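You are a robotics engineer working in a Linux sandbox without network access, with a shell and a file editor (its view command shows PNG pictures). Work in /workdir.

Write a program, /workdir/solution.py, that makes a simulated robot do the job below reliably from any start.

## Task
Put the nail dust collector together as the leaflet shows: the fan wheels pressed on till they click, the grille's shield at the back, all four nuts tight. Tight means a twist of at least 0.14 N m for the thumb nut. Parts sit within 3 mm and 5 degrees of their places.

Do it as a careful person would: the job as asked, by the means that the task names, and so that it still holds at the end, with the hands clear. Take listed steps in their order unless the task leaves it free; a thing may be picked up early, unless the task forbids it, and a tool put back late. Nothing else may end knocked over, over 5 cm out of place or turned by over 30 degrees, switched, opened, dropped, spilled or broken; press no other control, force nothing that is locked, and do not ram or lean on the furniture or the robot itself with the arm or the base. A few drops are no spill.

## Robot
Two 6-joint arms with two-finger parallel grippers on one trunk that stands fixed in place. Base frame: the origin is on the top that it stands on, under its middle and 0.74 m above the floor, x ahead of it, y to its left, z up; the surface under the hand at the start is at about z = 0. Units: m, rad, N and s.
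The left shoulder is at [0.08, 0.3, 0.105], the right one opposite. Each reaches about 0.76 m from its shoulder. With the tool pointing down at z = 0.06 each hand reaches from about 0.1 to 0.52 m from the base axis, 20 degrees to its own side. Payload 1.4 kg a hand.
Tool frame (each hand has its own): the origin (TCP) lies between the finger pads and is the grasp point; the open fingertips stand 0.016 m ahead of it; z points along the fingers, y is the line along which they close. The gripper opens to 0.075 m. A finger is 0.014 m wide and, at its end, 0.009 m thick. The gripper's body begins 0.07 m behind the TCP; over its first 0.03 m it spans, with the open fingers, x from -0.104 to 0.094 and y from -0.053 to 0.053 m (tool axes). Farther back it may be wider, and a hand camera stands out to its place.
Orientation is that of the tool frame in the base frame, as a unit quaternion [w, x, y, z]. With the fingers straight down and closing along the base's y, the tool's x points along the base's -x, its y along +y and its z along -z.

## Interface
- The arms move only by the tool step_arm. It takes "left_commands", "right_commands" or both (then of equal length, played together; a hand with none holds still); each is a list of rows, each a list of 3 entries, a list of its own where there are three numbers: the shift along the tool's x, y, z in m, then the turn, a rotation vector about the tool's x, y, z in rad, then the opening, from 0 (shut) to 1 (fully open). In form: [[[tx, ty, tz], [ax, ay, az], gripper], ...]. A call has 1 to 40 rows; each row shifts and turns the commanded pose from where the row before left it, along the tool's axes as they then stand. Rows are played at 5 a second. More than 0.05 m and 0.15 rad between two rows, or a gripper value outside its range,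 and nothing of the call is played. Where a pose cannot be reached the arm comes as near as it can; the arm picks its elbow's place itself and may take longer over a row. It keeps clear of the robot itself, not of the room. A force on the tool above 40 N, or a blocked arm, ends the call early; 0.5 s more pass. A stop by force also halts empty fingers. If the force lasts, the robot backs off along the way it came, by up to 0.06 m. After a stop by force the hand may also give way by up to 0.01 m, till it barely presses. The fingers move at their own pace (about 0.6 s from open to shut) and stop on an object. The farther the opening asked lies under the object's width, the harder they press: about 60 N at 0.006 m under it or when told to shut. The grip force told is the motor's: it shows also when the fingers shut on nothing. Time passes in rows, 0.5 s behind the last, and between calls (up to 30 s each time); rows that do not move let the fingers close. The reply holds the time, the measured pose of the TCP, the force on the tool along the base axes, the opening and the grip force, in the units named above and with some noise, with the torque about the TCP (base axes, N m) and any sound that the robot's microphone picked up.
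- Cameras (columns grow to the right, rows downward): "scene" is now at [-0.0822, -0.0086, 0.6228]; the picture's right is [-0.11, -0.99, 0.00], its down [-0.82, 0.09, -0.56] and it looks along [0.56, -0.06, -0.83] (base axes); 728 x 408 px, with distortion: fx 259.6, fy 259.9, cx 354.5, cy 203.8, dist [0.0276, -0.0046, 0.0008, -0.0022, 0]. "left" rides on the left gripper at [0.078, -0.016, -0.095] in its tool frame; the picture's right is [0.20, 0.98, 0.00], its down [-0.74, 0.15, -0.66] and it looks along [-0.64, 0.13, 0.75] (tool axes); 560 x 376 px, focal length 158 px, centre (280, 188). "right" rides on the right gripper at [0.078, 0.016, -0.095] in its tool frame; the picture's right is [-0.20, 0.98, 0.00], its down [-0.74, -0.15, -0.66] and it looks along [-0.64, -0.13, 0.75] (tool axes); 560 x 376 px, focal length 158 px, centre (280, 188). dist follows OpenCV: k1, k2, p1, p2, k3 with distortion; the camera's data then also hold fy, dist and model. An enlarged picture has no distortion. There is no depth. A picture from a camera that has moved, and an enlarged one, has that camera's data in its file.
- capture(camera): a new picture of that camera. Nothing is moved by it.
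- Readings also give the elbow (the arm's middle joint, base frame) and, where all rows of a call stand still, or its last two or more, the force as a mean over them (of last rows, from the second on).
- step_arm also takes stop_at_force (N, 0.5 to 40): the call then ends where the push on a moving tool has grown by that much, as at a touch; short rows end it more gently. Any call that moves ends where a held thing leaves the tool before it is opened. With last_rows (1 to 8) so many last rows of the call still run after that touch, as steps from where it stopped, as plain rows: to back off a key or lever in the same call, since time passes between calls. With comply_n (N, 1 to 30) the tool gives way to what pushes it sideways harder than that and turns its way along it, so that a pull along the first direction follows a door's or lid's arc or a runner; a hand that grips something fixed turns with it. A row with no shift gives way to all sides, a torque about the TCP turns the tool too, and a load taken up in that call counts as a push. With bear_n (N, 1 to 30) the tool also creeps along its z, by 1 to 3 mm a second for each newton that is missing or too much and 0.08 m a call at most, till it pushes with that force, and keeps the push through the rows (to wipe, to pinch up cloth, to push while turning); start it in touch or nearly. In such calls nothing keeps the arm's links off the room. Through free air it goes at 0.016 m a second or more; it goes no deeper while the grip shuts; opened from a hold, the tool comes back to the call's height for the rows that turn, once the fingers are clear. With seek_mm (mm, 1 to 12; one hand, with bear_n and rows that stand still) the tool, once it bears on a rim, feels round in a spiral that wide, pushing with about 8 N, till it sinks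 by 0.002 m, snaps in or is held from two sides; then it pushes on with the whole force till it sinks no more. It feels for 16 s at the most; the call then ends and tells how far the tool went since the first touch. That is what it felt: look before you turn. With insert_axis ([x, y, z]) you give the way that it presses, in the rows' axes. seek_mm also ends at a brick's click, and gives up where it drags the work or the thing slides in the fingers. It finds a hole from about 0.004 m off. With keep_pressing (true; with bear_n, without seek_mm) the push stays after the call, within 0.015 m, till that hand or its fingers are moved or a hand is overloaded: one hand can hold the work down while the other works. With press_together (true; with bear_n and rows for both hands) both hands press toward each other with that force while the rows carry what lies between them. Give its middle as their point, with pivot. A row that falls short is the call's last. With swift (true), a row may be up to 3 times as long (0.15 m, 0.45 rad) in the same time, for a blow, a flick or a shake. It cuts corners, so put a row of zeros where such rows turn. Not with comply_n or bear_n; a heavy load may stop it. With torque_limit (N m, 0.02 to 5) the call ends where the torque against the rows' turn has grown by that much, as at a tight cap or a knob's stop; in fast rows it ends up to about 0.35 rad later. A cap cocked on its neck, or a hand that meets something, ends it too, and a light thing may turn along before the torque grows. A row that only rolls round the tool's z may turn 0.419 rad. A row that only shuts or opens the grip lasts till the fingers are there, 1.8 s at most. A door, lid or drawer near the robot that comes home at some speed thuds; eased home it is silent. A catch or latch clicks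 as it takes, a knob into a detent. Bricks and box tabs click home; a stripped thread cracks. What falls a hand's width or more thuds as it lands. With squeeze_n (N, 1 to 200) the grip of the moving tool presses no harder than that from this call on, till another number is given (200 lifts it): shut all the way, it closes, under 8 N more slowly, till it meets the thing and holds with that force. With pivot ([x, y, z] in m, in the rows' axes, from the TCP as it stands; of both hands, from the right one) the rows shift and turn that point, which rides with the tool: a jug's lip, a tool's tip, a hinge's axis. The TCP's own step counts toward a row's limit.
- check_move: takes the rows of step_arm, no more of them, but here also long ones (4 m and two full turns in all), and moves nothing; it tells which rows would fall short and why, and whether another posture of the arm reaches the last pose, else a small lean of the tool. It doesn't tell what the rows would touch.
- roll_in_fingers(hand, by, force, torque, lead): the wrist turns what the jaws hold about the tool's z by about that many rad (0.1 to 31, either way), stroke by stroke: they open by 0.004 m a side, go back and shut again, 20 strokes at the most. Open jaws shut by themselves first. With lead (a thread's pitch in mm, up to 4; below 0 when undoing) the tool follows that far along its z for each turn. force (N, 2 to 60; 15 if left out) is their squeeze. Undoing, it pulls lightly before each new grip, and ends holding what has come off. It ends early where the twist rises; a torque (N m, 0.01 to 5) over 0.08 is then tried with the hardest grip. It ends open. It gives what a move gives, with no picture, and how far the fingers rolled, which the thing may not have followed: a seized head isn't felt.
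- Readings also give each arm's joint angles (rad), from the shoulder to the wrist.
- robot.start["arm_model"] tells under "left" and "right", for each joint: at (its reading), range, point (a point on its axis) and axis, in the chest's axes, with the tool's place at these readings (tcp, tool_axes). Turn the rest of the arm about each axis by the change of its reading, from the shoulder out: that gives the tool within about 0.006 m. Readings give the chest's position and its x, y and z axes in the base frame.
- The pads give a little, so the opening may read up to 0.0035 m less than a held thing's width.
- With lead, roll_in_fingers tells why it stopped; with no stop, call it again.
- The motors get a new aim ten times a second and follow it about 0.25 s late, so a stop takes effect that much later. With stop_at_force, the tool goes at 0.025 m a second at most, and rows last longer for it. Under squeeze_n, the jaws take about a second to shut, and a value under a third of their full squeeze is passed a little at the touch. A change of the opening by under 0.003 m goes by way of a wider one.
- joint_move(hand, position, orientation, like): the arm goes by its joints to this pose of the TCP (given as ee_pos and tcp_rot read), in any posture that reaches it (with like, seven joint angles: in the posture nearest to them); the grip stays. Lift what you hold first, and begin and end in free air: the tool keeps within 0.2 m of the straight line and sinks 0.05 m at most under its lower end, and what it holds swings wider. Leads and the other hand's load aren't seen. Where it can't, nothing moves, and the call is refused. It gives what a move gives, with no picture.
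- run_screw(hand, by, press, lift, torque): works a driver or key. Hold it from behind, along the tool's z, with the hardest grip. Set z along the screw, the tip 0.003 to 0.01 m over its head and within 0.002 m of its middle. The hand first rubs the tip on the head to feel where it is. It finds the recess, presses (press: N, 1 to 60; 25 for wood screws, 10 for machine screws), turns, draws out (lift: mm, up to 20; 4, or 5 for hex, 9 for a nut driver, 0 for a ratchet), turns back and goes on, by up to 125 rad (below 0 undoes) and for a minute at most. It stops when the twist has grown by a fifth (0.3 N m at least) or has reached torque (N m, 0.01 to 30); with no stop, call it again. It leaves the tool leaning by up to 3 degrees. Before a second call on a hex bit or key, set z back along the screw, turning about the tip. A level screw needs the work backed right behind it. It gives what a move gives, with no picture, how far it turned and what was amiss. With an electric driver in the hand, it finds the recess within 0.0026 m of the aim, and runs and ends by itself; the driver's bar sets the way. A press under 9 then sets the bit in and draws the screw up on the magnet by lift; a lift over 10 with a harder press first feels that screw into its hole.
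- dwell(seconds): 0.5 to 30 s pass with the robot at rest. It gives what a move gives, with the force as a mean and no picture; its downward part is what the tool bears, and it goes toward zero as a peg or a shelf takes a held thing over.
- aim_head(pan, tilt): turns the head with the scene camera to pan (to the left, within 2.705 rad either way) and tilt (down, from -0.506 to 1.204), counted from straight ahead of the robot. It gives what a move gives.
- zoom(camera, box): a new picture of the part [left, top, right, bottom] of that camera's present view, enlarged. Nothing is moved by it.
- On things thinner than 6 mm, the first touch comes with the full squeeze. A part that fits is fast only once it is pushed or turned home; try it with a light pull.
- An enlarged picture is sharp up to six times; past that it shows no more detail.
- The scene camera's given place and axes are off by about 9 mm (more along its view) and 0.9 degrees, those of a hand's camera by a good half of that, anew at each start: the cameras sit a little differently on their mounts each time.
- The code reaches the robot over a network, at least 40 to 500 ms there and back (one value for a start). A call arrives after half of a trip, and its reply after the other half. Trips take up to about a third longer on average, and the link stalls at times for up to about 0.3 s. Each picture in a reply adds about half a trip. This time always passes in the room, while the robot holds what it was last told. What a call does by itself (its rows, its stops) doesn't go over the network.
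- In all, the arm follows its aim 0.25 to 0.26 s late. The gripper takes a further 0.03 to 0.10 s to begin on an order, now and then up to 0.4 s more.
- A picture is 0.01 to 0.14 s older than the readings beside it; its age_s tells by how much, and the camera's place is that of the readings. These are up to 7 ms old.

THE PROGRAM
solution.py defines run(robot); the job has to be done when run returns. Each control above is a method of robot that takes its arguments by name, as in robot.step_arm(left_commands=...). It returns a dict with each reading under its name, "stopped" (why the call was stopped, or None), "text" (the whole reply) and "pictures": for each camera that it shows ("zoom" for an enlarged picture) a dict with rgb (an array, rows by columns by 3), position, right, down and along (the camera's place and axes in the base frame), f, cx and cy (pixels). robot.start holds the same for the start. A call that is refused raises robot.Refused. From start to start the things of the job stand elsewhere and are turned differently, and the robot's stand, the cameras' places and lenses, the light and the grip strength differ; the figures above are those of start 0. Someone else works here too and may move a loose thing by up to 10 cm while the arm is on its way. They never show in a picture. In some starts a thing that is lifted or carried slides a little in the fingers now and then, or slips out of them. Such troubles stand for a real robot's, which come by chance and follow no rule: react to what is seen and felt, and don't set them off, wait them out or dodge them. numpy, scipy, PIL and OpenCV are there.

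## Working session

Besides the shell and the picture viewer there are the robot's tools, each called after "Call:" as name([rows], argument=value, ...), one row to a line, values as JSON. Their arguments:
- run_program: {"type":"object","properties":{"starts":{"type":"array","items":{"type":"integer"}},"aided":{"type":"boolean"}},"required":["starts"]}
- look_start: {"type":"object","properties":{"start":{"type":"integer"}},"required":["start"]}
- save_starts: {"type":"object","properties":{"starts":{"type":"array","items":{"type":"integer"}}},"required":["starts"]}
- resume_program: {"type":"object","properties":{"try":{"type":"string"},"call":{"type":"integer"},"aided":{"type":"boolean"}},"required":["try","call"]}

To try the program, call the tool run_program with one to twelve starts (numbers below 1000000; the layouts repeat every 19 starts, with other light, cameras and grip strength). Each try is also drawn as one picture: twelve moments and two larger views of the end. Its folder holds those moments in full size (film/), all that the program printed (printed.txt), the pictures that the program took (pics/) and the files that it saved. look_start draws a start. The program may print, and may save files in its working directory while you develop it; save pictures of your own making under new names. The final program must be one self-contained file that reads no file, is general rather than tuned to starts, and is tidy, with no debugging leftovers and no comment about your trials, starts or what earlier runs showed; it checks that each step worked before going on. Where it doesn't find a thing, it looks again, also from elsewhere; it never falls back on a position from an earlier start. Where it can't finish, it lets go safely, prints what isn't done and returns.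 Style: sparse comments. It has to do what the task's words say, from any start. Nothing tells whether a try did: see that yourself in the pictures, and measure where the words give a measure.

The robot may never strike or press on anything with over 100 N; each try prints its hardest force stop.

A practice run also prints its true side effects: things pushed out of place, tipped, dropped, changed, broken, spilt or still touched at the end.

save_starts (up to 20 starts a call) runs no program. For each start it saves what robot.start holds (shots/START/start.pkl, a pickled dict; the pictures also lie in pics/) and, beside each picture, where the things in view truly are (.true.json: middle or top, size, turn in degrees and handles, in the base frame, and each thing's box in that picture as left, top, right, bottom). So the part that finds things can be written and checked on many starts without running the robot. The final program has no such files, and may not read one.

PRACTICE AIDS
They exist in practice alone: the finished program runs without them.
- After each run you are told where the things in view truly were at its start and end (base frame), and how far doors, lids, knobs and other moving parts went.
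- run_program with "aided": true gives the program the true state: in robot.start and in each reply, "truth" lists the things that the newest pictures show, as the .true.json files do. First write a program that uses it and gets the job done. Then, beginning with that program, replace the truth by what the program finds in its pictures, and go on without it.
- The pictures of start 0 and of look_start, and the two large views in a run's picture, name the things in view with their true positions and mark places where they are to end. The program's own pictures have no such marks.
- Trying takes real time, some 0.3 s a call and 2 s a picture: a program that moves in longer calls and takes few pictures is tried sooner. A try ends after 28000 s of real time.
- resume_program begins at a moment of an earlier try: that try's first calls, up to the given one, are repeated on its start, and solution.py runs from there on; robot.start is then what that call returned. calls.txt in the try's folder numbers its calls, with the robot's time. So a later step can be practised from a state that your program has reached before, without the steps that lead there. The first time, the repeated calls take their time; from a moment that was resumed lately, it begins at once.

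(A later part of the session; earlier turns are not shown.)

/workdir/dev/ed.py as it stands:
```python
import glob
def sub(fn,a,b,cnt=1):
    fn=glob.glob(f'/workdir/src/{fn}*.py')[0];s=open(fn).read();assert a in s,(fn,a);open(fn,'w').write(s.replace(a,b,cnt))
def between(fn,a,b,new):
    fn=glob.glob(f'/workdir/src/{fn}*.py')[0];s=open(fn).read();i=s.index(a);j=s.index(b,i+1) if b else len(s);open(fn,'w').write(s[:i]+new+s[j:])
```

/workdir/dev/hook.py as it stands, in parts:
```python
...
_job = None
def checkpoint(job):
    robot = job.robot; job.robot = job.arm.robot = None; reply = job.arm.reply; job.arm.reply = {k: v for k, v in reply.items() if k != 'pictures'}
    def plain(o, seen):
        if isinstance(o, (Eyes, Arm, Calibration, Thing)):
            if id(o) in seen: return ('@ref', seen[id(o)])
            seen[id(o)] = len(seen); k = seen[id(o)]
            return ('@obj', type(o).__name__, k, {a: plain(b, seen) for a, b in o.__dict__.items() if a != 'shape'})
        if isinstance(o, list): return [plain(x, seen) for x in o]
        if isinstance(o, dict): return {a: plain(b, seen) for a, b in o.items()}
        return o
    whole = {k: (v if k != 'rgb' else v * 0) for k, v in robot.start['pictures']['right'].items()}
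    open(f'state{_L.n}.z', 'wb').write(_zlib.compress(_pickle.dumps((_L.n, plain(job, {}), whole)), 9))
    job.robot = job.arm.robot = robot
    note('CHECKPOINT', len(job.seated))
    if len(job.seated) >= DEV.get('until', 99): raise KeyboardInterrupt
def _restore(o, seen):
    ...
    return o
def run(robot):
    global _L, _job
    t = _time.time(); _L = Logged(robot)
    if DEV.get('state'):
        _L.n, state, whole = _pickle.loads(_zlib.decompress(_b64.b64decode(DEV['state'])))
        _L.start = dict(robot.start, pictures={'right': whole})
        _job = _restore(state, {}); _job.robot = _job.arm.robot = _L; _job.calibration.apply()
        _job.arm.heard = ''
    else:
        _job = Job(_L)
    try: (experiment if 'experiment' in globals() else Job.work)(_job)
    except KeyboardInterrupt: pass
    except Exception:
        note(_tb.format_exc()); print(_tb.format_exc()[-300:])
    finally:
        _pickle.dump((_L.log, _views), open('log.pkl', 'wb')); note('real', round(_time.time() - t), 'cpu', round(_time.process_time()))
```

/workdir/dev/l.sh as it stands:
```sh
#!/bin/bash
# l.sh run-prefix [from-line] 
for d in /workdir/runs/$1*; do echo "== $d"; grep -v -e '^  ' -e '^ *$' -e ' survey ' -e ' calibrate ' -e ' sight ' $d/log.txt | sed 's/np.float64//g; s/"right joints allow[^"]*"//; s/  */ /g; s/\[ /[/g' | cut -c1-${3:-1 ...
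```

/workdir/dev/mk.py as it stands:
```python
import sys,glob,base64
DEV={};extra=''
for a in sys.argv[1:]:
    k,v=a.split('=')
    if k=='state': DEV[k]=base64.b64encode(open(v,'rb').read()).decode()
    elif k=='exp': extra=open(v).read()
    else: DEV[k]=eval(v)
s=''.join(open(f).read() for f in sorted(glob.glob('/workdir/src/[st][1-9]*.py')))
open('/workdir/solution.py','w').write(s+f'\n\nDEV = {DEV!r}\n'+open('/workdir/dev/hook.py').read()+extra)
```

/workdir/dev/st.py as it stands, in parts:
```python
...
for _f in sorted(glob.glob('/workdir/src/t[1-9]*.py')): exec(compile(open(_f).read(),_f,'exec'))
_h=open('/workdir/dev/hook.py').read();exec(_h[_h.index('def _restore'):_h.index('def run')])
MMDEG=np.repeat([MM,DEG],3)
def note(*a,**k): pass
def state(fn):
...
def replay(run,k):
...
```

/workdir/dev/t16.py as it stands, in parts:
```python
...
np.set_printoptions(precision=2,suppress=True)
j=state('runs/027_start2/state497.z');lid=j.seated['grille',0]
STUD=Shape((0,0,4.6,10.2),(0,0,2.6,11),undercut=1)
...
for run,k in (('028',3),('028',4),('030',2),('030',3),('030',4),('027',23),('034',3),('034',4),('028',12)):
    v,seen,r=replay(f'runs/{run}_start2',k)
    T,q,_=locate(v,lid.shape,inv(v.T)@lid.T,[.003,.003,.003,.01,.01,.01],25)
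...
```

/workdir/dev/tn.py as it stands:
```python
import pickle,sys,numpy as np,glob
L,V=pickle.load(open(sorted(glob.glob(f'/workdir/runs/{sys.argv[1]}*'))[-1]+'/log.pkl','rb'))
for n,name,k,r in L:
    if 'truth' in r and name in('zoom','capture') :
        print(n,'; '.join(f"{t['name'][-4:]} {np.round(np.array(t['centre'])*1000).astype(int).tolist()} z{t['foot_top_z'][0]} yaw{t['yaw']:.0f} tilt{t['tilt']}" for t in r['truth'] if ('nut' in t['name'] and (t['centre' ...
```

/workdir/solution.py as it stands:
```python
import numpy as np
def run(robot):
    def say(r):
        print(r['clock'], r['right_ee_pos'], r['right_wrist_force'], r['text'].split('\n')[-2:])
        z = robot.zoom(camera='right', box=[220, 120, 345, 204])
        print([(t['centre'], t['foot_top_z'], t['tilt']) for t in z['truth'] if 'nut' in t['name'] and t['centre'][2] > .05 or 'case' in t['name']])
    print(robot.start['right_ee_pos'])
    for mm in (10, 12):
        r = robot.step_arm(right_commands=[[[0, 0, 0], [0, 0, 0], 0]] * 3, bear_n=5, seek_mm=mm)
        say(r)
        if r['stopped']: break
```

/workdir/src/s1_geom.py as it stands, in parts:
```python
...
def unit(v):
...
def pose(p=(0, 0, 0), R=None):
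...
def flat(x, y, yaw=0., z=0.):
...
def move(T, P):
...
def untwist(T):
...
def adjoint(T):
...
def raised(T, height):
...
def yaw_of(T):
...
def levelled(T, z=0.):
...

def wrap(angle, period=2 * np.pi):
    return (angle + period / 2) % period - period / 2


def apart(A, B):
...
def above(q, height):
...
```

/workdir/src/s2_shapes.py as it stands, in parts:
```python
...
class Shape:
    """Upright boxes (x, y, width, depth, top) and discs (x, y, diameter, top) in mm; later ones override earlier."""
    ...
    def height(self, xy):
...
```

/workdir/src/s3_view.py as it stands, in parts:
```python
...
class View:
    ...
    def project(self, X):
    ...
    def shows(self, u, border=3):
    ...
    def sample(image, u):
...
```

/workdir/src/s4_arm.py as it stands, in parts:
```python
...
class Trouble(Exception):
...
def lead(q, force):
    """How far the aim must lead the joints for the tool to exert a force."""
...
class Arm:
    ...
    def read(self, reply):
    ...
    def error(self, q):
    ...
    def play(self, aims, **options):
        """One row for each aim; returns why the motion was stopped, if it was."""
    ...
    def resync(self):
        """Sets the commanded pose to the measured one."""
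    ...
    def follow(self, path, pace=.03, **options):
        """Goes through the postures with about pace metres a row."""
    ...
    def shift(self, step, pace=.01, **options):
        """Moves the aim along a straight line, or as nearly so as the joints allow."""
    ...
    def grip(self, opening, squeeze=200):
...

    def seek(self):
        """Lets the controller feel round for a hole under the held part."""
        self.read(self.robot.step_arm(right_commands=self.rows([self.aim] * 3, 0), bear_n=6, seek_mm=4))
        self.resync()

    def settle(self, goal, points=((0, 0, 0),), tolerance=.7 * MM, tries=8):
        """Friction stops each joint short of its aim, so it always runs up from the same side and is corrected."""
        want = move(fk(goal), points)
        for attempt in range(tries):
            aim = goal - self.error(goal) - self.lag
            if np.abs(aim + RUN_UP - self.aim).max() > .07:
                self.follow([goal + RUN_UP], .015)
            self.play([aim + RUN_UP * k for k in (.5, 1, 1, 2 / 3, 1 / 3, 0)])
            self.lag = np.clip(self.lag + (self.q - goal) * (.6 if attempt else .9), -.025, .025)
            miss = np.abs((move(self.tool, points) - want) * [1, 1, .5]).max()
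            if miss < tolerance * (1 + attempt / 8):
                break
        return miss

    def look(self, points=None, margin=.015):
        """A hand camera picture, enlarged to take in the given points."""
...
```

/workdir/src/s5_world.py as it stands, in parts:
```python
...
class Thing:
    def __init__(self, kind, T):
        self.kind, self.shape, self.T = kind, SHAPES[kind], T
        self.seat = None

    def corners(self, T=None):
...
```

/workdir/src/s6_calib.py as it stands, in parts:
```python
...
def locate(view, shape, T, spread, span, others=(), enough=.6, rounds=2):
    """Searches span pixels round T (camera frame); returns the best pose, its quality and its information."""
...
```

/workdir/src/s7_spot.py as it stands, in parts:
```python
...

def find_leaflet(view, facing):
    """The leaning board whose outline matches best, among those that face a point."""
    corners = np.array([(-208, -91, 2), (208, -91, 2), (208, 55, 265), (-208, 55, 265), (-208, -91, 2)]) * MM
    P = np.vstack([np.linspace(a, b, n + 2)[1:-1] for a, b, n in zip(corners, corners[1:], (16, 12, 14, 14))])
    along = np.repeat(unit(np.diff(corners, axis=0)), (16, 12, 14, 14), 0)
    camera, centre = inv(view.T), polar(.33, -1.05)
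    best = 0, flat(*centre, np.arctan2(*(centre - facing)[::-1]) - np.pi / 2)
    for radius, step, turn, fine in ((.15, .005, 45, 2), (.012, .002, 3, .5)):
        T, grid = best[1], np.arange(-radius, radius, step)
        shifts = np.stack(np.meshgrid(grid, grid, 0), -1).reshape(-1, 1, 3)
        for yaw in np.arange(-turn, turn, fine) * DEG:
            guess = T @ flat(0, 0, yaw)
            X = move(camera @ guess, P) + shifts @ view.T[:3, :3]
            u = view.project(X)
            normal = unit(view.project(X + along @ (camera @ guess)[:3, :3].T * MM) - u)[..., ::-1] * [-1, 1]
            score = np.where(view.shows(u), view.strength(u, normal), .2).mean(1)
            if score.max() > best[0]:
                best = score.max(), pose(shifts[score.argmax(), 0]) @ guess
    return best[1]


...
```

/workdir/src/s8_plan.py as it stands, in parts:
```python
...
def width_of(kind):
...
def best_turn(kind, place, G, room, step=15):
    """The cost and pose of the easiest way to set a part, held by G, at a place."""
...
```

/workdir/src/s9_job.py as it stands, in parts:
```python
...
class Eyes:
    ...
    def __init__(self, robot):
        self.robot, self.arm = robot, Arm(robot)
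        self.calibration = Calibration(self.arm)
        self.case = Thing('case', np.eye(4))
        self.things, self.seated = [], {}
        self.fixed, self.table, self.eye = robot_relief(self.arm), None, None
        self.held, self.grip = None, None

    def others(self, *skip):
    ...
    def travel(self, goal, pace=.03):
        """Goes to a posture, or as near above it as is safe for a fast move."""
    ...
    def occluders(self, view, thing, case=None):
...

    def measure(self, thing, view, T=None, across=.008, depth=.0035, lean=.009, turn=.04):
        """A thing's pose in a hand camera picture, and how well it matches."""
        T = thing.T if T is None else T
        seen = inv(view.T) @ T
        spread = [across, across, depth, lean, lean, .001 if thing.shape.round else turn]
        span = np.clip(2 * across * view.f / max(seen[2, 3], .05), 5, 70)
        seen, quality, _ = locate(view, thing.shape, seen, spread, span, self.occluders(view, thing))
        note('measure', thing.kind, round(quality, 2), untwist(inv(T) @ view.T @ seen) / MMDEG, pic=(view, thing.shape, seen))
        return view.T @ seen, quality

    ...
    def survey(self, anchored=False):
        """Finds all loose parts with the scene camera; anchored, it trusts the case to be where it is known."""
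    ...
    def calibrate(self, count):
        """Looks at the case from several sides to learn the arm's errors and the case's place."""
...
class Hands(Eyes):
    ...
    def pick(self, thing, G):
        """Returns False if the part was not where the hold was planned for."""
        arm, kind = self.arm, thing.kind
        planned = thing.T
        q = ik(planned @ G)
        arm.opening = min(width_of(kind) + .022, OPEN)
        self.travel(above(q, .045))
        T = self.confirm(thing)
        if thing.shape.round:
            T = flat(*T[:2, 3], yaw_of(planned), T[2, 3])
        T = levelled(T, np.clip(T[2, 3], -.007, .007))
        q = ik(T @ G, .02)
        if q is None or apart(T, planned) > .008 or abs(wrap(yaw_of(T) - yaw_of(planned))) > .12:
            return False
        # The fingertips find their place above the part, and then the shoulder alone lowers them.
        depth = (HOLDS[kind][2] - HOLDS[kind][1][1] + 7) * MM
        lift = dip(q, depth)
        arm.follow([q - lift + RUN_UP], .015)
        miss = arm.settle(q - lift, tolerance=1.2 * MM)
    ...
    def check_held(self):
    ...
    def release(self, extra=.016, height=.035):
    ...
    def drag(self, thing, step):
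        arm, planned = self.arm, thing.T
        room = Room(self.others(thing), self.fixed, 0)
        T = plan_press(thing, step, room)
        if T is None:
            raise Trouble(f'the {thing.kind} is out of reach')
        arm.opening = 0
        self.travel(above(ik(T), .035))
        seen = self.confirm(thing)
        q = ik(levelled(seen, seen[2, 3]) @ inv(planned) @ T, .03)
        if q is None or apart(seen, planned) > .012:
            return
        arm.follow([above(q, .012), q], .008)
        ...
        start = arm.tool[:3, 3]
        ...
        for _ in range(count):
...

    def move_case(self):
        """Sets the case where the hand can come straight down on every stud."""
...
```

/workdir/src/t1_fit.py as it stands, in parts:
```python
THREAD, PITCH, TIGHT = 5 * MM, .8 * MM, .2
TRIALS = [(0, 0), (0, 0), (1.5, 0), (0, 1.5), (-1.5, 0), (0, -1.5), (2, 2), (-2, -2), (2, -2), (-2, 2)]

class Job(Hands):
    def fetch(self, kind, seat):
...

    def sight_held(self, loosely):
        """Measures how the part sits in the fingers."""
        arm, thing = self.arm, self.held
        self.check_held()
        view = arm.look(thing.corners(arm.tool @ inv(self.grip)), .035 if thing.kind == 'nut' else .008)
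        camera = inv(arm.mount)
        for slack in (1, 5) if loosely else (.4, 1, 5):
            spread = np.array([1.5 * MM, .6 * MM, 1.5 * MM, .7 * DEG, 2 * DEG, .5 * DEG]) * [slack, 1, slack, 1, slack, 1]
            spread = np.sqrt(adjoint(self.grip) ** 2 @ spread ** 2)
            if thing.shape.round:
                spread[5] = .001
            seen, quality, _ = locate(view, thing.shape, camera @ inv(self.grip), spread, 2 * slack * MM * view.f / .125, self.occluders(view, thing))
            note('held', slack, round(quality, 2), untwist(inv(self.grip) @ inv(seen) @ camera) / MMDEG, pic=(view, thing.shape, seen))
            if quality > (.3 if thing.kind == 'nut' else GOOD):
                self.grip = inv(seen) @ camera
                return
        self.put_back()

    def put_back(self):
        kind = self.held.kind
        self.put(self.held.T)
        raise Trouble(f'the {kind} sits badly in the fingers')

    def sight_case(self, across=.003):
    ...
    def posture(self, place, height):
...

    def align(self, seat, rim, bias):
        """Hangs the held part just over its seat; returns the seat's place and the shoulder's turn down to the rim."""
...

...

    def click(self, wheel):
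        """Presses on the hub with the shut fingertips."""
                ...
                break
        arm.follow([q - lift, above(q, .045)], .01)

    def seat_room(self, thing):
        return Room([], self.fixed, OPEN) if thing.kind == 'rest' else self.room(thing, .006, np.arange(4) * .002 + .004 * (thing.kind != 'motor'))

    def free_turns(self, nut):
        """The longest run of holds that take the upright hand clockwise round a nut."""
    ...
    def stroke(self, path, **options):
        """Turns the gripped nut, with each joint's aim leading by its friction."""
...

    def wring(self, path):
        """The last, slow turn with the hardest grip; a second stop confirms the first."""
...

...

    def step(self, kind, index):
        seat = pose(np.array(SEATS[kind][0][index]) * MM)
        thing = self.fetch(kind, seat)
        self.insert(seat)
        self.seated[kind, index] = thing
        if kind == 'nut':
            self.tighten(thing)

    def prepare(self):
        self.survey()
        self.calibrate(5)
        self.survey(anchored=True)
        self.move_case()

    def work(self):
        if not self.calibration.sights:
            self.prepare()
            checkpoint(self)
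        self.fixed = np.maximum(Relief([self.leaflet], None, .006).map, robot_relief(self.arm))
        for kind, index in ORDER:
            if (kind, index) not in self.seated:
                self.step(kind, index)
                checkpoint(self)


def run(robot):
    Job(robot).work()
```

```bash
cd /workdir; cat > /tmp/p.py <<'E'
import sys; sys.path.insert(0,'/workdir/dev')
from ed import *
sub('s1','''def wrap(''','''def on_level(T, eye, level):
    """A small part seen at T, slid along the line of sight to the height of another pose and turned like it."""
    middle = .01 * UP
    a, b = move(inv(level), eye), move(inv(level) @ T, middle)
    return level @ pose(a + (b - a) * (a[2] - middle[2]) / (a[2] - b[2]) - middle)


def wrap(''')
between('s4',"    def seek(self):","    def settle(","")
sub('s7','''def find_leaflet(''','''def find_stud(view, base):
    """Where a stud stands on the grille, from its grey tip against the copper, and how clearly it shows."""
    grid = np.arange(-4, 4, .15) * MM
    shifts = np.stack(np.meshgrid(grid, grid, 0), -1).reshape(-1, 3)
    T, radius = inv(view.T) @ base, 2.3 * MM
    tip = move(T, shifts + .011 * UP - radius * UP)
    u = view.project(tip)
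    ahead = unit(view.project(tip + T[:3, 2] * MM) - u).mean(0)
    angles = np.r_[np.linspace(-1, 1, 13), [-1, 1] * 4] * np.pi / 2
    normal = np.outer(np.cos(angles), ahead) + np.outer(np.sin(angles), ahead[::-1] * [-1, 1])
    outline = normal - np.outer(np.r_[np.zeros(13), np.repeat([.3, .6, .9, 1.2], 2)], ahead)
    size = radius * view.f / tip[:, 2].mean()
    outer, inner = (view.sample(view.tints, u[:, None] + (outline + k * normal) * size)[..., 0] for k in (.2, -.2))
    contrast = np.clip(outer - inner, -.1, .3).mean(1)
    return base @ pose(shifts[contrast.argmax()]), contrast.max()


def find_leaflet(''')
sub('s9',"turn=.04):\n        \"\"\"A thing's","turn=.04, rounds=2):\n        \"\"\"A thing's")
sub('s9',"spread, span, self.occluders(view, thing))\n        note('measure'","spread, span, self.occluders(view, thing), rounds=rounds)\n        note('measure'")
sub('s9','''        if thing.shape.round:
            T = flat(*T[:2, 3], yaw_of(planned), T[2, 3])
''','''        if thing.shape.round:
            T = on_level(T, (arm.tool @ arm.mount)[:3, 3], levelled(planned, T[2, 3] / 2 - MM if kind == 'nut' else T[2, 3]))
''')
between('t1',"    def sight_held(","    def put_back(",'''    def sight_held(self, loosely):
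        """Measures how the part sits in the fingers."""
        arm, thing = self.arm, self.held
        self.check_held()
        small = thing.kind == 'nut'
        view = arm.look(thing.corners(arm.tool @ inv(self.grip)), .015 if small else .008)
        camera = inv(arm.mount)
        for slack in (1, 5) if loosely else (.4, 1, 5):
            spread = np.array([1.5 * MM, .6 * MM, 1.5 * MM, .7 * DEG, 2 * DEG, .5 * DEG]) * [slack, 1, slack, 1, slack, 1]
            spread = np.sqrt(adjoint(self.grip) ** 2 @ spread ** 2)
            if thing.shape.round:
                spread[5] = .001
            seen, quality, _ = locate(view, thing.shape, camera @ inv(self.grip), spread, 2 * slack * MM * view.f / .125,
                                      self.occluders(view, thing), enough=.35 if small else .6)
            note('held', slack, round(quality, 2), untwist(inv(self.grip) @ inv(seen) @ camera) / MMDEG, pic=(view, thing.shape, seen))
            if quality > (.25 if small else GOOD):
                self.grip = inv(on_level(seen, np.zeros(3), camera @ inv(self.grip)) if small else seen) @ camera
                return view
        self.put_back()

''')
between('t1',"    def align(","    def click(",'''    def hover(self, place, rim):
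        """Hangs the held part just over a place; returns the shoulder's turn that lowers it to the rim."""
        arm = self.arm
        q = self.posture(place, rim)
        lift = dip(q, .005)
        heights = np.arange(self.height(place) - rim, .015, -.01)
        if len(heights):
            arm.follow([above(q, h) - arm.lag + RUN_UP / 2 for h in heights], .012)
        miss = arm.settle(q - lift, move(inv(self.grip), self.held.shape.sole[::7]), .45 * MM)
        note('settled', round(miss / MM, 2))
        return lift

    def align(self, seat, rim, bias):
        """Hovers and measures until the part hangs true; returns the seat's place and the turn down to the rim."""
        sole = self.held.shape.sole
        place = self.sight_case() @ seat
        for attempt in range(5):
            lift = self.hover(place @ bias, rim)
            self.sight_held(False)
            place = self.sight_case(.0015) @ seat
            off = move(inv(place @ bias) @ fk(self.arm.q + lift) @ inv(self.grip), sole) - sole
            if self.held.shape.round:
                off = off.mean(0, keepdims=True)
            note('hover', untwist(inv(place) @ fk(self.arm.q + lift) @ inv(self.grip)) / MMDEG)
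            if np.abs(off[:, :2]).max() < (.55 + .15 * attempt) * MM:
                break
        return place, lift

    def lower(self, place, lift, bottom):
        """Lowers the held part till it is down or meets something; returns its height over the place."""
        arm = self.arm
        wanted = self.height(place) - .012
        arm.play([arm.aim + lift * k for k in (.4, .8, 1.2, 1.6, 2, 2.4)])
        note('dipped', untwist(inv(place) @ arm.tool @ inv(self.grip)) / MMDEG, arm.reply['right_wrist_force'], arm.heard)
        while self.height(place) - wanted < .004 and wanted > bottom - .002:
            wanted = max(wanted - .005, bottom - .003)
            arm.follow([self.posture(place, wanted) - arm.lag], .003)
            note('lowered', untwist(inv(place) @ arm.tool @ inv(self.grip)) / MMDEG, arm.reply['right_wrist_force'], arm.heard)
        return self.height(place)

    def stir(self):
        """Presses lightly and circles, so that a part which has caught an edge slides in."""
        arm = self.arm
        start, q = arm.aim, arm.q
        circle = [lead(q, [3 * np.cos(a), 3 * np.sin(a), -3]) * min(a / 2, 1) for a in np.arange(1, 19) * np.pi / 4]
        arm.play([start + step for step in circle] + [start] * 2)

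    def slot_in(self, seat, rim, slack):
        for x, y in TRIALS:
            bias = flat(x * MM, y * MM)
            place, lift = self.align(seat, rim, bias)
            if self.lower(place @ bias, lift, slack) < (rim + slack) / 2:
                return True
            self.arm.follow([self.arm.q, above(self.arm.q, .01)], .008)

    def slip_on(self, seat, rim, slack):
        """A nut slips some way onto its stud before the thread begins."""
        arm, place = self.arm, self.sight_case() @ seat
        view = self.sight_held(False)
        stud, contrast = find_stud(view, place)
        note('stud', round(contrast, 2), (inv(place) @ stud)[:2, 3] / MM, pic=(view, Shape((0, 0, 4.6, 11)), inv(view.T) @ stud))
        place = stud if contrast > .08 else place
        for x, y in TRIALS:
            bias = flat(x * MM, y * MM)
            touch = self.lower(place @ bias, self.hover(place @ bias, rim), slack)
            if touch > slack + 2 * MM:
                self.stir()
            note('stirred', untwist(inv(place) @ arm.tool @ inv(self.grip)) / MMDEG, arm.reply['right_wrist_force'])
            nut = arm.tool @ inv(self.grip)
            if self.height(place) < max(slack + 2 * MM, touch - 4 * MM) and apart(nut, place) < .004:
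                return True
            # It rests on the stud's tip, which tells its depth in the picture.
            nut = on_level(nut, (arm.tool @ arm.mount)[:3, 3], raised(nut, np.clip(rim - touch, -.004, .004)))
            self.grip = inv(nut) @ arm.tool
            arm.follow([arm.q, above(arm.q, .01)], .008)
            self.check_held()

    def insert(self, seat):
        arm, thing, kind = self.arm, self.held, self.held.kind
        rim, slack = np.array(SEATS[kind][1:]) * MM
        arm.shift(UP * .03)
        self.sight_held(True)
        cost, place = best_turn(kind, self.case.T @ seat, self.grip, self.seat_room(thing), 3)
        note('turn', round(cost, 1))
        if cost == np.inf:
            self.put_back()
        seat = inv(self.case.T) @ place
        clear = max(.088 - seat[2, 3], rim + (.022 if kind == 'nut' else .015))
        self.travel(above(self.posture(place, 0), clear))
        arm.settle(above(self.posture(place, 0), clear), tolerance=2 * MM)
        self.check_held()
        arm.heard = ''
        if not (self.slip_on if kind == 'nut' else self.slot_in)(seat, rim, slack):
            self.put_back()
        thing.seat = seat
        self.release(.014 if kind == 'nut' else .006, clear)
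        if kind == 'nut':
            return
        case = self.sight_case()
        T, quality = self.measure(thing, arm.look(thing.corners(), .008), case @ seat, .002, .003, .03, .02)
        note('seated', kind, round(quality, 2), untwist(inv(case @ seat) @ T) / MMDEG)
        if kind == 'wheel' and 'snap' not in arm.heard:
            self.click(thing)

''')
between('t1',"    def wring(","    def step(",'''    def wring(self):
        """The last, slow turn with the hardest grip; a second stop confirms the first."""
        arm = self.arm
        for _ in range(2):
            T = arm.tool
            centre = pose(move(T, [0, 0, .01]))
            path = [ik(centre @ flat(0, 0, -angle) @ inv(centre) @ T, .1) for angle in np.arange(1, 40) * .018]
            stopped = arm.play([q - arm.error(q) for q in path if q is not None], torque_limit=TIGHT)
            note('wring', stopped and stopped[:20], untwist(inv(T) @ arm.tool) / MMDEG)
            if 'torque' not in (stopped or ''):
                return False
        return True

    def tighten(self, nut):
        """Runs a nut down its stud stroke by stroke, and wrings it tight."""
        arm, holds = self.arm, self.free_turns(nut)
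        if len(holds) < 8:
            raise Trouble('there is no room to turn the nut')
        arm.opening, turned, snug, misses = .038, 0., False, 0
        place = raised(nut.T, THREAD)
        self.travel(above(ik(place @ holds[0]), .03))
        arm.settle(above(ik(place @ holds[0]), .02), tolerance=2 * MM)
        for count in range(int(75 / (.125 * len(holds))) + 8):
            left = max(THREAD - PITCH * turned / 2 / np.pi, 0)
            place[2, 3] = nut.T[2, 3] + left
            view = arm.look(nut.corners(place), .015)
            T, quality = self.measure(nut, view, place, .004, .001, .004, rounds=0)
            before, place = place, on_level(T, view.T[:3, 3], place) if quality > .22 else place
            path = np.array([ik(place @ G, .1) for G in holds])
            if not count or apart(before, place) > .0015:
                arm.settle(path[0], tolerance=1.5 * MM)
            arm.play([arm.reading])
            arm.grip(0, 200 if snug else 25)
            if abs(arm.gap - width_of('nut')) > .004:
                misses += 1
            elif not snug:
                options = dict(torque_limit=.1) if left < MM else {}
                snug = self.stroke(path + [lead(q, -2 * UP * (turned < 6)) for q in path], **options)
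            elif self.wring():
                note('tight', round(turned, 1))
                arm.grip(.038)
                arm.shift(UP * .04)
                return
            else:
                snug = False
            reached = int(np.argmin(np.abs(path[:, 5] - arm.q[5])))
            turned += .125 * reached
            note('stroke', round(turned, 1), snug, round(arm.gap / MM, 1), (place - before)[:2, 3] / MM, untwist(inv(place @ holds[reached]) @ arm.tool) / MMDEG)
            arm.grip(.038)
            if misses > 2:
                raise Trouble('the nut is not on its stud')
            back = path[reached::-2] + RUN_UP * np.linspace(0, .5, reached // 2 + 1)[:, None]
            arm.play([q - arm.error(q) for q in back], swift=True)
            arm.settle(path[0], tolerance=2 * MM)
        raise Trouble('the nut does not get tight')

''')
sub('t1',"TRIALS = [(0, 0), (0, 0), (1.5, 0), (0, 1.5), (-1.5, 0), (0, -1.5), (2, 2), (-2, -2), (2, -2), (-2, 2)]","TRIALS = [(0, 0), (0, 0), (1.5, 0), (0, 1.5), (-1.5, 0), (0, -1.5), (2, 2), (-2, -2), (2, -2), (-2, 2)]")
E
python3 /tmp/p.py; cat > dev/t17.py <<'E'
from st import *
np.set_printoptions(precision=2,suppress=True)
j=state('runs/027_start2/state497.z');lid=j.seated['grille',0]
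for run,k in (('028',3),('028',4),('030',2),('030',3),('030',4),('027',23),('034',3),('028',12),('031',3)):
    v,seen,r=replay(f'runs/{run}_start2',k)
    T,q,_=locate(v,lid.shape,inv(v.T)@lid.T,[.003,.003,.003,.01,.01,.01],25)
    S=v.T@T@pose([STUDS[0][0]*MM,(STUDS[0][1]-29.5)*MM,.003])
    F,c=find_stud(v,S);print(run,k,(inv(S)@F)[:2,3]/MM,round(c,2))
E
python3 - <<'E'
import os; os.chdir('/workdir'); import sys; sys.path.insert(0,'dev'); exec(open('dev/t17.py').read())
E
```

```text
028 3 [0.2  0.95] 0.25
028 4 [-0.1   1.25] 0.13
030 2 [1.55 0.95] 0.25
030 3 [-0.1   1.85] 0.24
030 4 [-0.1   1.85] 0.24
027 23 [0.2 2.3] 0.2
034 3 [-0.1   1.25] 0.12
028 12 [2.15 3.65] 0.08
031 3 [-1.45 -0.7 ] 0.01
```

```bash
cd /workdir; python3 - <<'E'
import sys; sys.path.insert(0,'/workdir/dev')
from ed import *
sub('s7',"shifts + .011 * UP - radius * UP","shifts + .0098 * UP")
sub('t1',"contrast > .08","contrast > .12")
import os; os.chdir('/workdir'); exec(open('dev/t17.py').read())
E
python3 dev/mk.py state=runs/027_start2/state497.z
```

```text
028 3 [0.65 1.7 ] 0.25
028 4 [0.2  1.85] 0.13
030 2 [0.8  0.95] 0.25
030 3 [0.5  1.25] 0.24
030 4 [0.5  1.25] 0.24
027 23 [0.35 1.7 ] 0.2
034 3 [0.35 2.15] 0.12
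028 12 [2.3 3.8] 0.07
031 3 [-2.2  -0.55] 0.01
```

```bash
cd /workdir; cat > /tmp/p.py <<'E'
import sys; sys.path.insert(0,'/workdir/dev')
from ed import *
sub('s5',"        self.seat = None\n","        self.seat, self.fast, self.turned = None, False, 0.\n")
sub('t1','''        if kind == 'wheel' and 'snap' not in arm.heard:
            self.click(thing)
''','')
sub('t1','''        thing.seat = seat
        self.release(.014 if kind == 'nut' else .006, clear)
        if kind == 'nut':
            return
''','''        thing.seat = seat
        self.seated[kind, index] = thing
        self.release(.014 if kind == 'nut' else .006, clear)
        thing.fast = 'snap' in arm.heard if kind == 'wheel' else kind != 'nut'
        if kind == 'nut':
            return
''')
sub('t1',"def insert(self, seat):","def insert(self, seat, index):")
sub('t1','''        arm.follow([q - lift, above(q, .045)], .01)
''','''        arm.follow([q - lift, above(q, .045)], .01)
        if 'snap' not in arm.heard:
            raise Trouble('the wheel did not click')
''')
sub('t1',"        arm.opening = 0\n        self.travel(above(q, .035))\n","        arm.opening, arm.heard = 0, ''\n        self.travel(above(q, .035))\n")
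sub('t1',"arm.opening, turned, snug, misses = .038, 0., False, 0\n        place = raised(nut.T, THREAD)","arm.opening, snug, misses = .038, False, 0\n        place = raised(nut.T, THREAD)")
sub('t1',"PITCH * turned / 2","PITCH * nut.turned / 2")
sub('t1',"(turned < 6)","(nut.turned < 6)")
sub('t1',"note('tight', round(turned, 1))","note('tight', round(nut.turned, 1))")
sub('t1',"            turned += .125 * reached\n            note('stroke', round(turned, 1)","            nut.turned += .125 * reached\n            note('stroke', round(nut.turned, 1)")
sub('t1',"                raise Trouble('the nut is not on its stud')","                self.seated = {step: t for step, t in self.seated.items() if t is not nut}\n                raise Trouble('the nut is not on its stud')")
between('t1',"    def step(","def run(",'''    def step(self, kind, index):
        if (kind, index) not in self.seated:
            seat = pose(np.array(SEATS[kind][0][index]) * MM)
            self.fetch(kind, seat)
            self.insert(seat, index)
        thing = self.seated[kind, index]
        if not thing.fast:
            (self.click if kind == 'wheel' else self.tighten)(thing)
            thing.fast = True

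    def prepare(self):
        self.survey()
        self.calibrate(3 if self.calibration.sights else 5)
        self.survey(anchored=True)
        self.move_case()
        self.ready = True

    def let_go(self):
        """Sets down what the hand holds and lifts it clear."""
        arm = self.arm
        if self.held is not None and arm.gap > max(width_of(self.held.kind) - .005, .0008):
            try:
                self.put(self.held.T)
            except Trouble:
                arm.shift(-UP * .25, stop_at_force=8)
                self.release()
        self.held = None
        arm.grip(min(arm.gap + .006, OPEN))
        arm.shift(UP * .04)
        arm.resync()

    def todo(self):
        return [step for step in ORDER if step not in self.seated or not self.seated[step].fast]

    def work(self):
        troubles = 0
        while self.todo() and troubles < 5:
            try:
                if troubles:
                    self.let_go()
                if not self.ready:
                    self.prepare()
                else:
                    if troubles:
                        self.survey()
                    self.step(*self.todo()[0])
                troubles = 0
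                checkpoint(self)
            except Exception as trouble:
                print(f'Trying again: {trouble}')
                note('TROUBLE', _tb.format_exc() if not isinstance(trouble, Trouble) else trouble)
                troubles += 1
        try:
            self.let_go()
            self.travel(PARK)
        except Trouble as trouble:
            print(f'The arm is not parked: {trouble}')
        print('Not done: ' + ', '.join(f'{kind} {index + 1}' for kind, index in self.todo()) if self.todo() else 'Done.')


''')
sub('s9',"        self.held, self.grip = None, None\n","        self.held, self.grip, self.ready = None, None, False\n")
E
python3 /tmp/p.py; python3 - <<'E'
s=open('/workdir/dev/hook.py').read()
s=s.replace("        _job.arm.heard = ''\n","        _job.arm.heard = ''\n        if not hasattr(_job, 'ready'):\n            _job.ready = True\n            for x in _job.things: x.fast = x.seat is not None; x.turned = 0.\n")
s=s.replace("if len(job.seated) >= DEV.get('until', 99)","if 13 - len(job.todo()) >= DEV.get('until', 99)")
open('/workdir/dev/hook.py','w').write(s)
E
cat > dev/e19.py <<'E'
def experiment(job):
    job.step('nut', 0); checkpoint(job)
    job.step('rest', 0); checkpoint(job)
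E
python3 dev/mk.py state=runs/027_start2/state497.z exp=dev/e19.py;  python3 -c "import ast;ast.parse(open('solution.py').read())"
```

```text
(no output)
```

Call:
resume_program(try="027_start2", call=497, aided=true)

```text
start 2: the program ran to its end; ended at 1170 s after 158 calls; force stops 0; side effects: none; picture: runs/036_start2/film.png
truly, at the start (base frame, m): dust collector case middle [0.486, -0.269, 0.041], turned 143.0 degrees; fan motor middle [0.291, 0.009, 0.014], turned -33.0 degrees; pleated filter middle [0.548, -0.476, 0.011], turned 134.0 degrees; fan motor middle [0.264, -0.107, 0.014], turned -133.0 degrees; pleated filter middle [0.657, -0.524, 0.011], turned 145.0 degrees; fan guard middle [0.486, -0.584, 0.011], turned -54.0 degrees; top grille middle [0.317, -0.406, 0.014], turned 141.0 degrees; wrist rest middle [0.713, -0.428, 0.018], turned 135.0 degrees; fan wheel middle [0.19, -0.23, 0.008], turned -34.0 degrees; fan wheel middle [0.063, -0.103, 0.008], turned -21.0 degrees; thumb nut middle [0.348, -0.121, 0.008], turned -135.0 degrees; thumb nut middle [0.403, -0.017, 0.008], turned 113.0 degrees; thumb nut middle [0.231, -0.154, 0.008], turned -58.0 degrees; thumb nut middle [0.171, -0.094, 0.008], turned 83.0 degrees; bamboo tray middle [0.288, 0.391, 0.015], turned 45.0 degrees; dust collector leaflet middle [0.242, -0.609, 0.133], turned 132.0 degrees
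truly, at the end (base frame, m): dust collector case middle [0.393, -0.184, 0.041], turned 111.0 degrees; pleated filter middle [0.381, -0.235, 0.056], turned -68.0 degrees; pleated filter middle [0.349, -0.154, 0.056], turned -69.0 degrees; fan guard middle [0.366, -0.195, 0.053], turned -68.0 degrees; top grille middle [0.367, -0.195, 0.081], turned 111.0 degrees; wrist rest middle [0.529, -0.383, 0.018], turned 136.0 degrees; thumb nut middle [0.199, 0.045, 0.008], turned -89.0 degrees; thumb nut middle [0.403, -0.017, 0.008], turned 113.0 degrees; thumb nut middle [0.231, -0.154, 0.008], turned -58.0 degrees; thumb nut middle [0.435, -0.273, 0.078], turned -10.0 degrees; bamboo tray middle [0.288, 0.391, 0.015], turned 45.0 degrees; dust collector leaflet middle [0.242, -0.609, 0.133], turned 132.0 degrees
t
    self.sight_held(True)
    ~~~~~~~~~~~~~~~^^^^^^
  File "solution.py", line 1649, in sight_held
    self.put_back()
    ~~~~~~~~~~~~~^^
  File "solution.py", line 1654, in put_back
    raise Trouble(f'the {kind} sits badly in the fingers')
<run_path>.Trouble: the rest sits badly in the fingers
```

```bash
cd /workdir; dev/l.sh 036 400 150 | grep -v -e 'measure nut' -e 'measure grille' | head -150; python3 dev/tn.py 036 | head -8
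```

```text
== /workdir/runs/036_start2
497 0s fetch nut [172.5 -92.4] [(2.1), (2.1), (2.1)] 
503 828s at grasp nut 0.7 [-0.5 0.6 -0.2 -0.5 -0.4 0. ] [-0.3 -0.3 0.4 -0.2 0.4 -0.1] 
504 829s grip 20.5 52.8 [-0.2 0. 0.6 -0. -0.2 0. ] 
506 830s held 1 0.4 [0.5 0.1 0.2 1.1 -3.5 0.2] #2
506 830s turn 2.0 
511 838s held 0.4 0.33 [0.2 -0.3 0.3 -1. -2.4 0.1] #4
511 838s stud 0.25 [-0.6 -0.9] #5
520 858s settled 1.29 
521 860s dipped [-0.2 -0.2 12.2 0.1 0.1 0.1] [-5.2, -0.5, 3.6] 
522 865s stirred [-0.8 -1.6 6.6 -0.9 0.4 0.3] [-0.5, 0.2, 3.6] 
533 888s stroke 3.8 False 20.8 [-1.6 -0.6] [1.3 0. 2.9 0.4 0.3 -0.7] 
540 901s stroke 3.8 False 0.1 [1.9 -8.2] [7.2 -1.3 -0.3 0.6 0.7 0.3] 
548 917s stroke 7.5 False 21.2 [-1.7 8. ] [1.1 0.1 1.9 0.3 0.2 -0.9] 
556 936s stroke 11.2 False 20.7 [0. 0.5] [1.2 0.3 -0.7 -0. 0.6 -0.7] 
563 952s stroke 15.0 False 20.4 [-0.1 -0.7] [4. 0.5 1.2 0.5 0.8 -0.7] 
570 970s stroke 18.8 False 20.5 [0.3 -0.2] [5.6 -0.1 -1.5 0. 1.5 -0.9] 
577 987s stroke 22.5 False 20.7 [0.1 0.4] [2.6 0.2 -0.5 0.3 0.8 -0.8] 
584 1004s stroke 26.2 False 20.6 [0.2 -0.4] [2.8 0.1 2. 0.6 1. -1. ] 
591 1021s stroke 30.0 False 20.6 [-0.3 0.1] [4.6 0.2 -3.7 0.2 1.6 -0.4] 
598 1038s stroke 33.8 False 20.7 [0.2 0. ] [2.5 0.3 -0.9 0.3 0.7 -0.4] 
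605 1061s stroke 37.5 False 20.8 [0.4 0.1] [4. -0. -0.6 0.5 1.5 -0.5] 
612 1076s STOPPED step_arm stopped in row 10 (right hand): the torque grew by the amount asked; the commanded pose is now the measured one 
612 1076s stroke 38.6 True 20.8 [-0.4 -0.6] [4.1 0.8 -0.8 -0.7 1.1 -2.6] 
621 1093s STOPPED step_arm stopped in row 17 (right hand): the torque grew by the amount asked; the commanded pose is now the measured one 
621 1093s wring stopped in row 17 (r [-0.1 0. 0.1 -0. -0.1 13.6] 
622 1096s STOPPED step_arm stopped in row 6 (right hand): the torque grew by the amount asked; the commanded pose is now the measured one 
622 1096s wring stopped in row 6 (ri [-0.5 -0.1 0.1 0.1 -0. 2.6] 
622 1096s tight 38.6 
624 1098s CHECKPOINT 9 
624 1098s bring rest inf [((2.1), None)] [-0.2 0. -0. ] 
627 1104s measure rest 0.51 [-13.9 -5.2 5. -2. -1. 0.4] #19
627 1104s bring rest inf [((2.1), None)] [-0.2 0. -0. ] 
630 1115s measure rest 0.39 [3.9 -3.8 -2.9 -2.1 0.1 -0.4] #20
631 1115s refind rest [((0.39), 719.0, -435.0)] #21
633 1126s pressed [4.4 -2.8 -3.2] 
634 1132s dragged [-195.6 41.7 -0. ] [-199.4 46.4 0. ] 
637 1134s measure rest 0.53 [-2.8 -9.5 -1.2 -2.2 0.8 0.2] #22
637 1134s fetch rest [528.3 -383.5] [(0.4), (1.3), (3.8)] 
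640 1141s measure rest 0.42 [-3.1 -0.9 2.1 -0.1 0.6 -0.1] #23
641 1141s refind rest [((0.48), 534.0, -388.0)] #24
645 1154s at grasp rest 0.4 [1.4 -0.6 1.9 -0.3 -0. -0.2] [0.3 -0.6 -0.3 0.4 0.4 0.5] 
646 1155s grip 45.7 52.9 [0.5 0. 3.1 -0. 0.2 -0. ] 
648 1157s held 1 0.37 [0.4 -0.4 -1.7 -1.5 -0.4 -0.3] #25
648 1157s held 5 0.35 [0.7 -0.4 -1.4 0.1 2.2 0.6] #26
652 1166s put [0.5 -0.4 0.7 -0.3 -0.2 0.3] 
655 1170s Traceback (most recent call last):
<run_path>.Trouble: the rest sits badly in the fingers
655 1170s real 582 cpu 41 
500 case [392, -183, 41] z0.0 yaw111 tilt0
506 case [392, -183, 41] z0.0 yaw111 tilt0;  nut [169, -95, 32] z0.023 yaw83 tilt1
510 case [392, -183, 41] z0.0 yaw111 tilt0;  nut [435, -275, 114] z0.106 yaw13 tilt1
511 case [392, -183, 41] z0.0 yaw111 tilt0;  nut [435, -275, 114] z0.105 yaw13 tilt1
529 case [393, -184, 41] z0.0 yaw111 tilt0;  nut [434, -273, 83] z0.075 yaw15 tilt0
537 case [393, -184, 41] z0.0 yaw111 tilt0;  nut [434, -273, 83] z0.074 yaw159 tilt0
544 case [393, -184, 41] z0.0 yaw111 tilt0;  nut [434, -273, 83] z0.074 yaw169 tilt0
553 case [393, -184, 41] z0.0 yaw111 tilt0;  nut [434, -273, 82] z0.074 yaw-45 tilt0
```

```bash
cd /workdir; ls; wc -l src/*.py; cat dev/mk.py dev/hook.py dev/e19.py
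```

```text
dev
pics
runs
shots
solution.py
src
start0
view
  207 src/s1_geom.py
  110 src/s2_shapes.py
  128 src/s3_view.py
  159 src/s4_arm.py
  103 src/s5_world.py
   99 src/s6_calib.py
  193 src/s7_spot.py
  223 src/s8_plan.py
  382 src/s9_job.py
  346 src/t1_fit.py
 1950 total
import sys,glob,base64
DEV={};extra=''
for a in sys.argv[1:]:
    k,v=a.split('=')
    if k=='state': DEV[k]=base64.b64encode(open(v,'rb').read()).decode()
    elif k=='exp': extra=open(v).read()
    else: DEV[k]=eval(v)
s=''.join(open(f).read() for f in sorted(glob.glob('/workdir/src/[st][1-9]*.py')))
open('/workdir/solution.py','w').write(s+f'\n\nDEV = {DEV!r}\n'+open('/workdir/dev/hook.py').read()+extra)


import pickle as _pickle, time as _time, base64 as _b64, zlib as _zlib, traceback as _tb
np.set_printoptions(precision=1, suppress=True, linewidth=200)
MMDEG = np.repeat([MM, DEG], 3)
class Logged:
    def __init__(s, robot, n=0):
        s._r = robot; s.start = robot.start; s.Refused = robot.Refused; s.n = n; s.clock = 0; s.log = []
    def __getattr__(s, name):
        f = getattr(s._r, name)
        def g(**k):
            s.n += 1
            r = f(**k); s.clock = r.get('clock', s.clock)
            s.log.append((s.n, name, k, {a: b for a, b in r.items() if a != 'pictures'}))
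            if r.get('stopped'): note('STOPPED', name, r['stopped'])
            for line in r['text'].split('\n'):
                if 'thud' in line or 'crack' in line: note('HEARD', line)
            return r
        return g
_L = None
_file = open('log.txt', 'w')
_count = [0]
def note(*a, pic=None):
    tag = ''
    if pic:
        view, shape, T = pic; im = view.rgb.copy(); _count[0] += 1
        im[(view.mask > 0) & (cv2.erode(view.mask, np.ones((3, 3))) == 0)] = (0, 255, 255)
        try:
            for p in view.visible(shape, T, (), 5)[1]: cv2.circle(im, tuple(np.rint(p * 16).astype(int)), 9, (255, 0, 0), -1, cv2.LINE_AA, 4)
        except Exception: pass
        tag = f'#{_count[0]}'; cv2.imwrite(f'o{_count[0]:03d}.jpg', im[..., ::-1], [cv2.IMWRITE_JPEG_QUALITY, 90])
        if DEV.get('views', 1): _views.append((_count[0], _L.n, view.T, view.f, view.centre, T, _job and _job.arm.gap, _job and _job.arm.mount))
    print(f'{_L.n} {_L.clock:.0f}s', *a, tag, file=_file, flush=True)
_views = []
_job = None
def checkpoint(job):
    robot = job.robot; job.robot = job.arm.robot = None; reply = job.arm.reply; job.arm.reply = {k: v for k, v in reply.items() if k != 'pictures'}
    def plain(o, seen):
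        if isinstance(o, (Eyes, Arm, Calibration, Thing)):
            if id(o) in seen: return ('@ref', seen[id(o)])
            seen[id(o)] = len(seen); k = seen[id(o)]
            return ('@obj', type(o).__name__, k, {a: plain(b, seen) for a, b in o.__dict__.items() if a != 'shape'})
        if isinstance(o, list): return [plain(x, seen) for x in o]
        if isinstance(o, dict): return {a: plain(b, seen) for a, b in o.items()}
        return o
    whole = {k: (v if k != 'rgb' else v * 0) for k, v in robot.start['pictures']['right'].items()}
    open(f'state{_L.n}.z', 'wb').write(_zlib.compress(_pickle.dumps((_L.n, plain(job, {}), whole)), 9))
    job.robot = job.arm.robot = robot
    note('CHECKPOINT', len(job.seated))
    if 13 - len(job.todo()) >= DEV.get('until', 99): raise KeyboardInterrupt
def _restore(o, seen):
    if isinstance(o, tuple) and o and isinstance(o[0], str) and o[0] == '@ref': return seen[o[1]]
    if isinstance(o, tuple) and o and isinstance(o[0], str) and o[0] == '@obj':
        x = seen[o[2]] = object.__new__(globals()[o[1]])
        for a, b in o[3].items(): setattr(x, a, _restore(b, seen))
        if o[1] == 'Thing': x.shape = SHAPES[x.kind]
        return x
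    if isinstance(o, list): return [_restore(x, seen) for x in o]
    if isinstance(o, dict): return {a: _restore(b, seen) for a, b in o.items()}
    return o
def run(robot):
    global _L, _job
    t = _time.time(); _L = Logged(robot)
    if DEV.get('state'):
        _L.n, state, whole = _pickle.loads(_zlib.decompress(_b64.b64decode(DEV['state'])))
        _L.start = dict(robot.start, pictures={'right': whole})
        _job = _restore(state, {}); _job.robot = _job.arm.robot = _L; _job.calibration.apply()
        _job.arm.heard = ''
        if not hasattr(_job, 'ready'):
            _job.ready = True
            for x in _job.things: x.fast = x.seat is not None; x.turned = 0.
    else:
        _job = Job(_L)
    try: (experiment if 'experiment' in globals() else Job.work)(_job)
    except KeyboardInterrupt: pass
    except Exception:
        note(_tb.format_exc()); print(_tb.format_exc()[-300:])
    finally:
        _pickle.dump((_L.log, _views), open('log.pkl', 'wb')); note('real', round(_time.time() - t), 'cpu', round(_time.process_time()))
def experiment(job):
    job.step('nut', 0); checkpoint(job)
    job.step('rest', 0); checkpoint(job)
```

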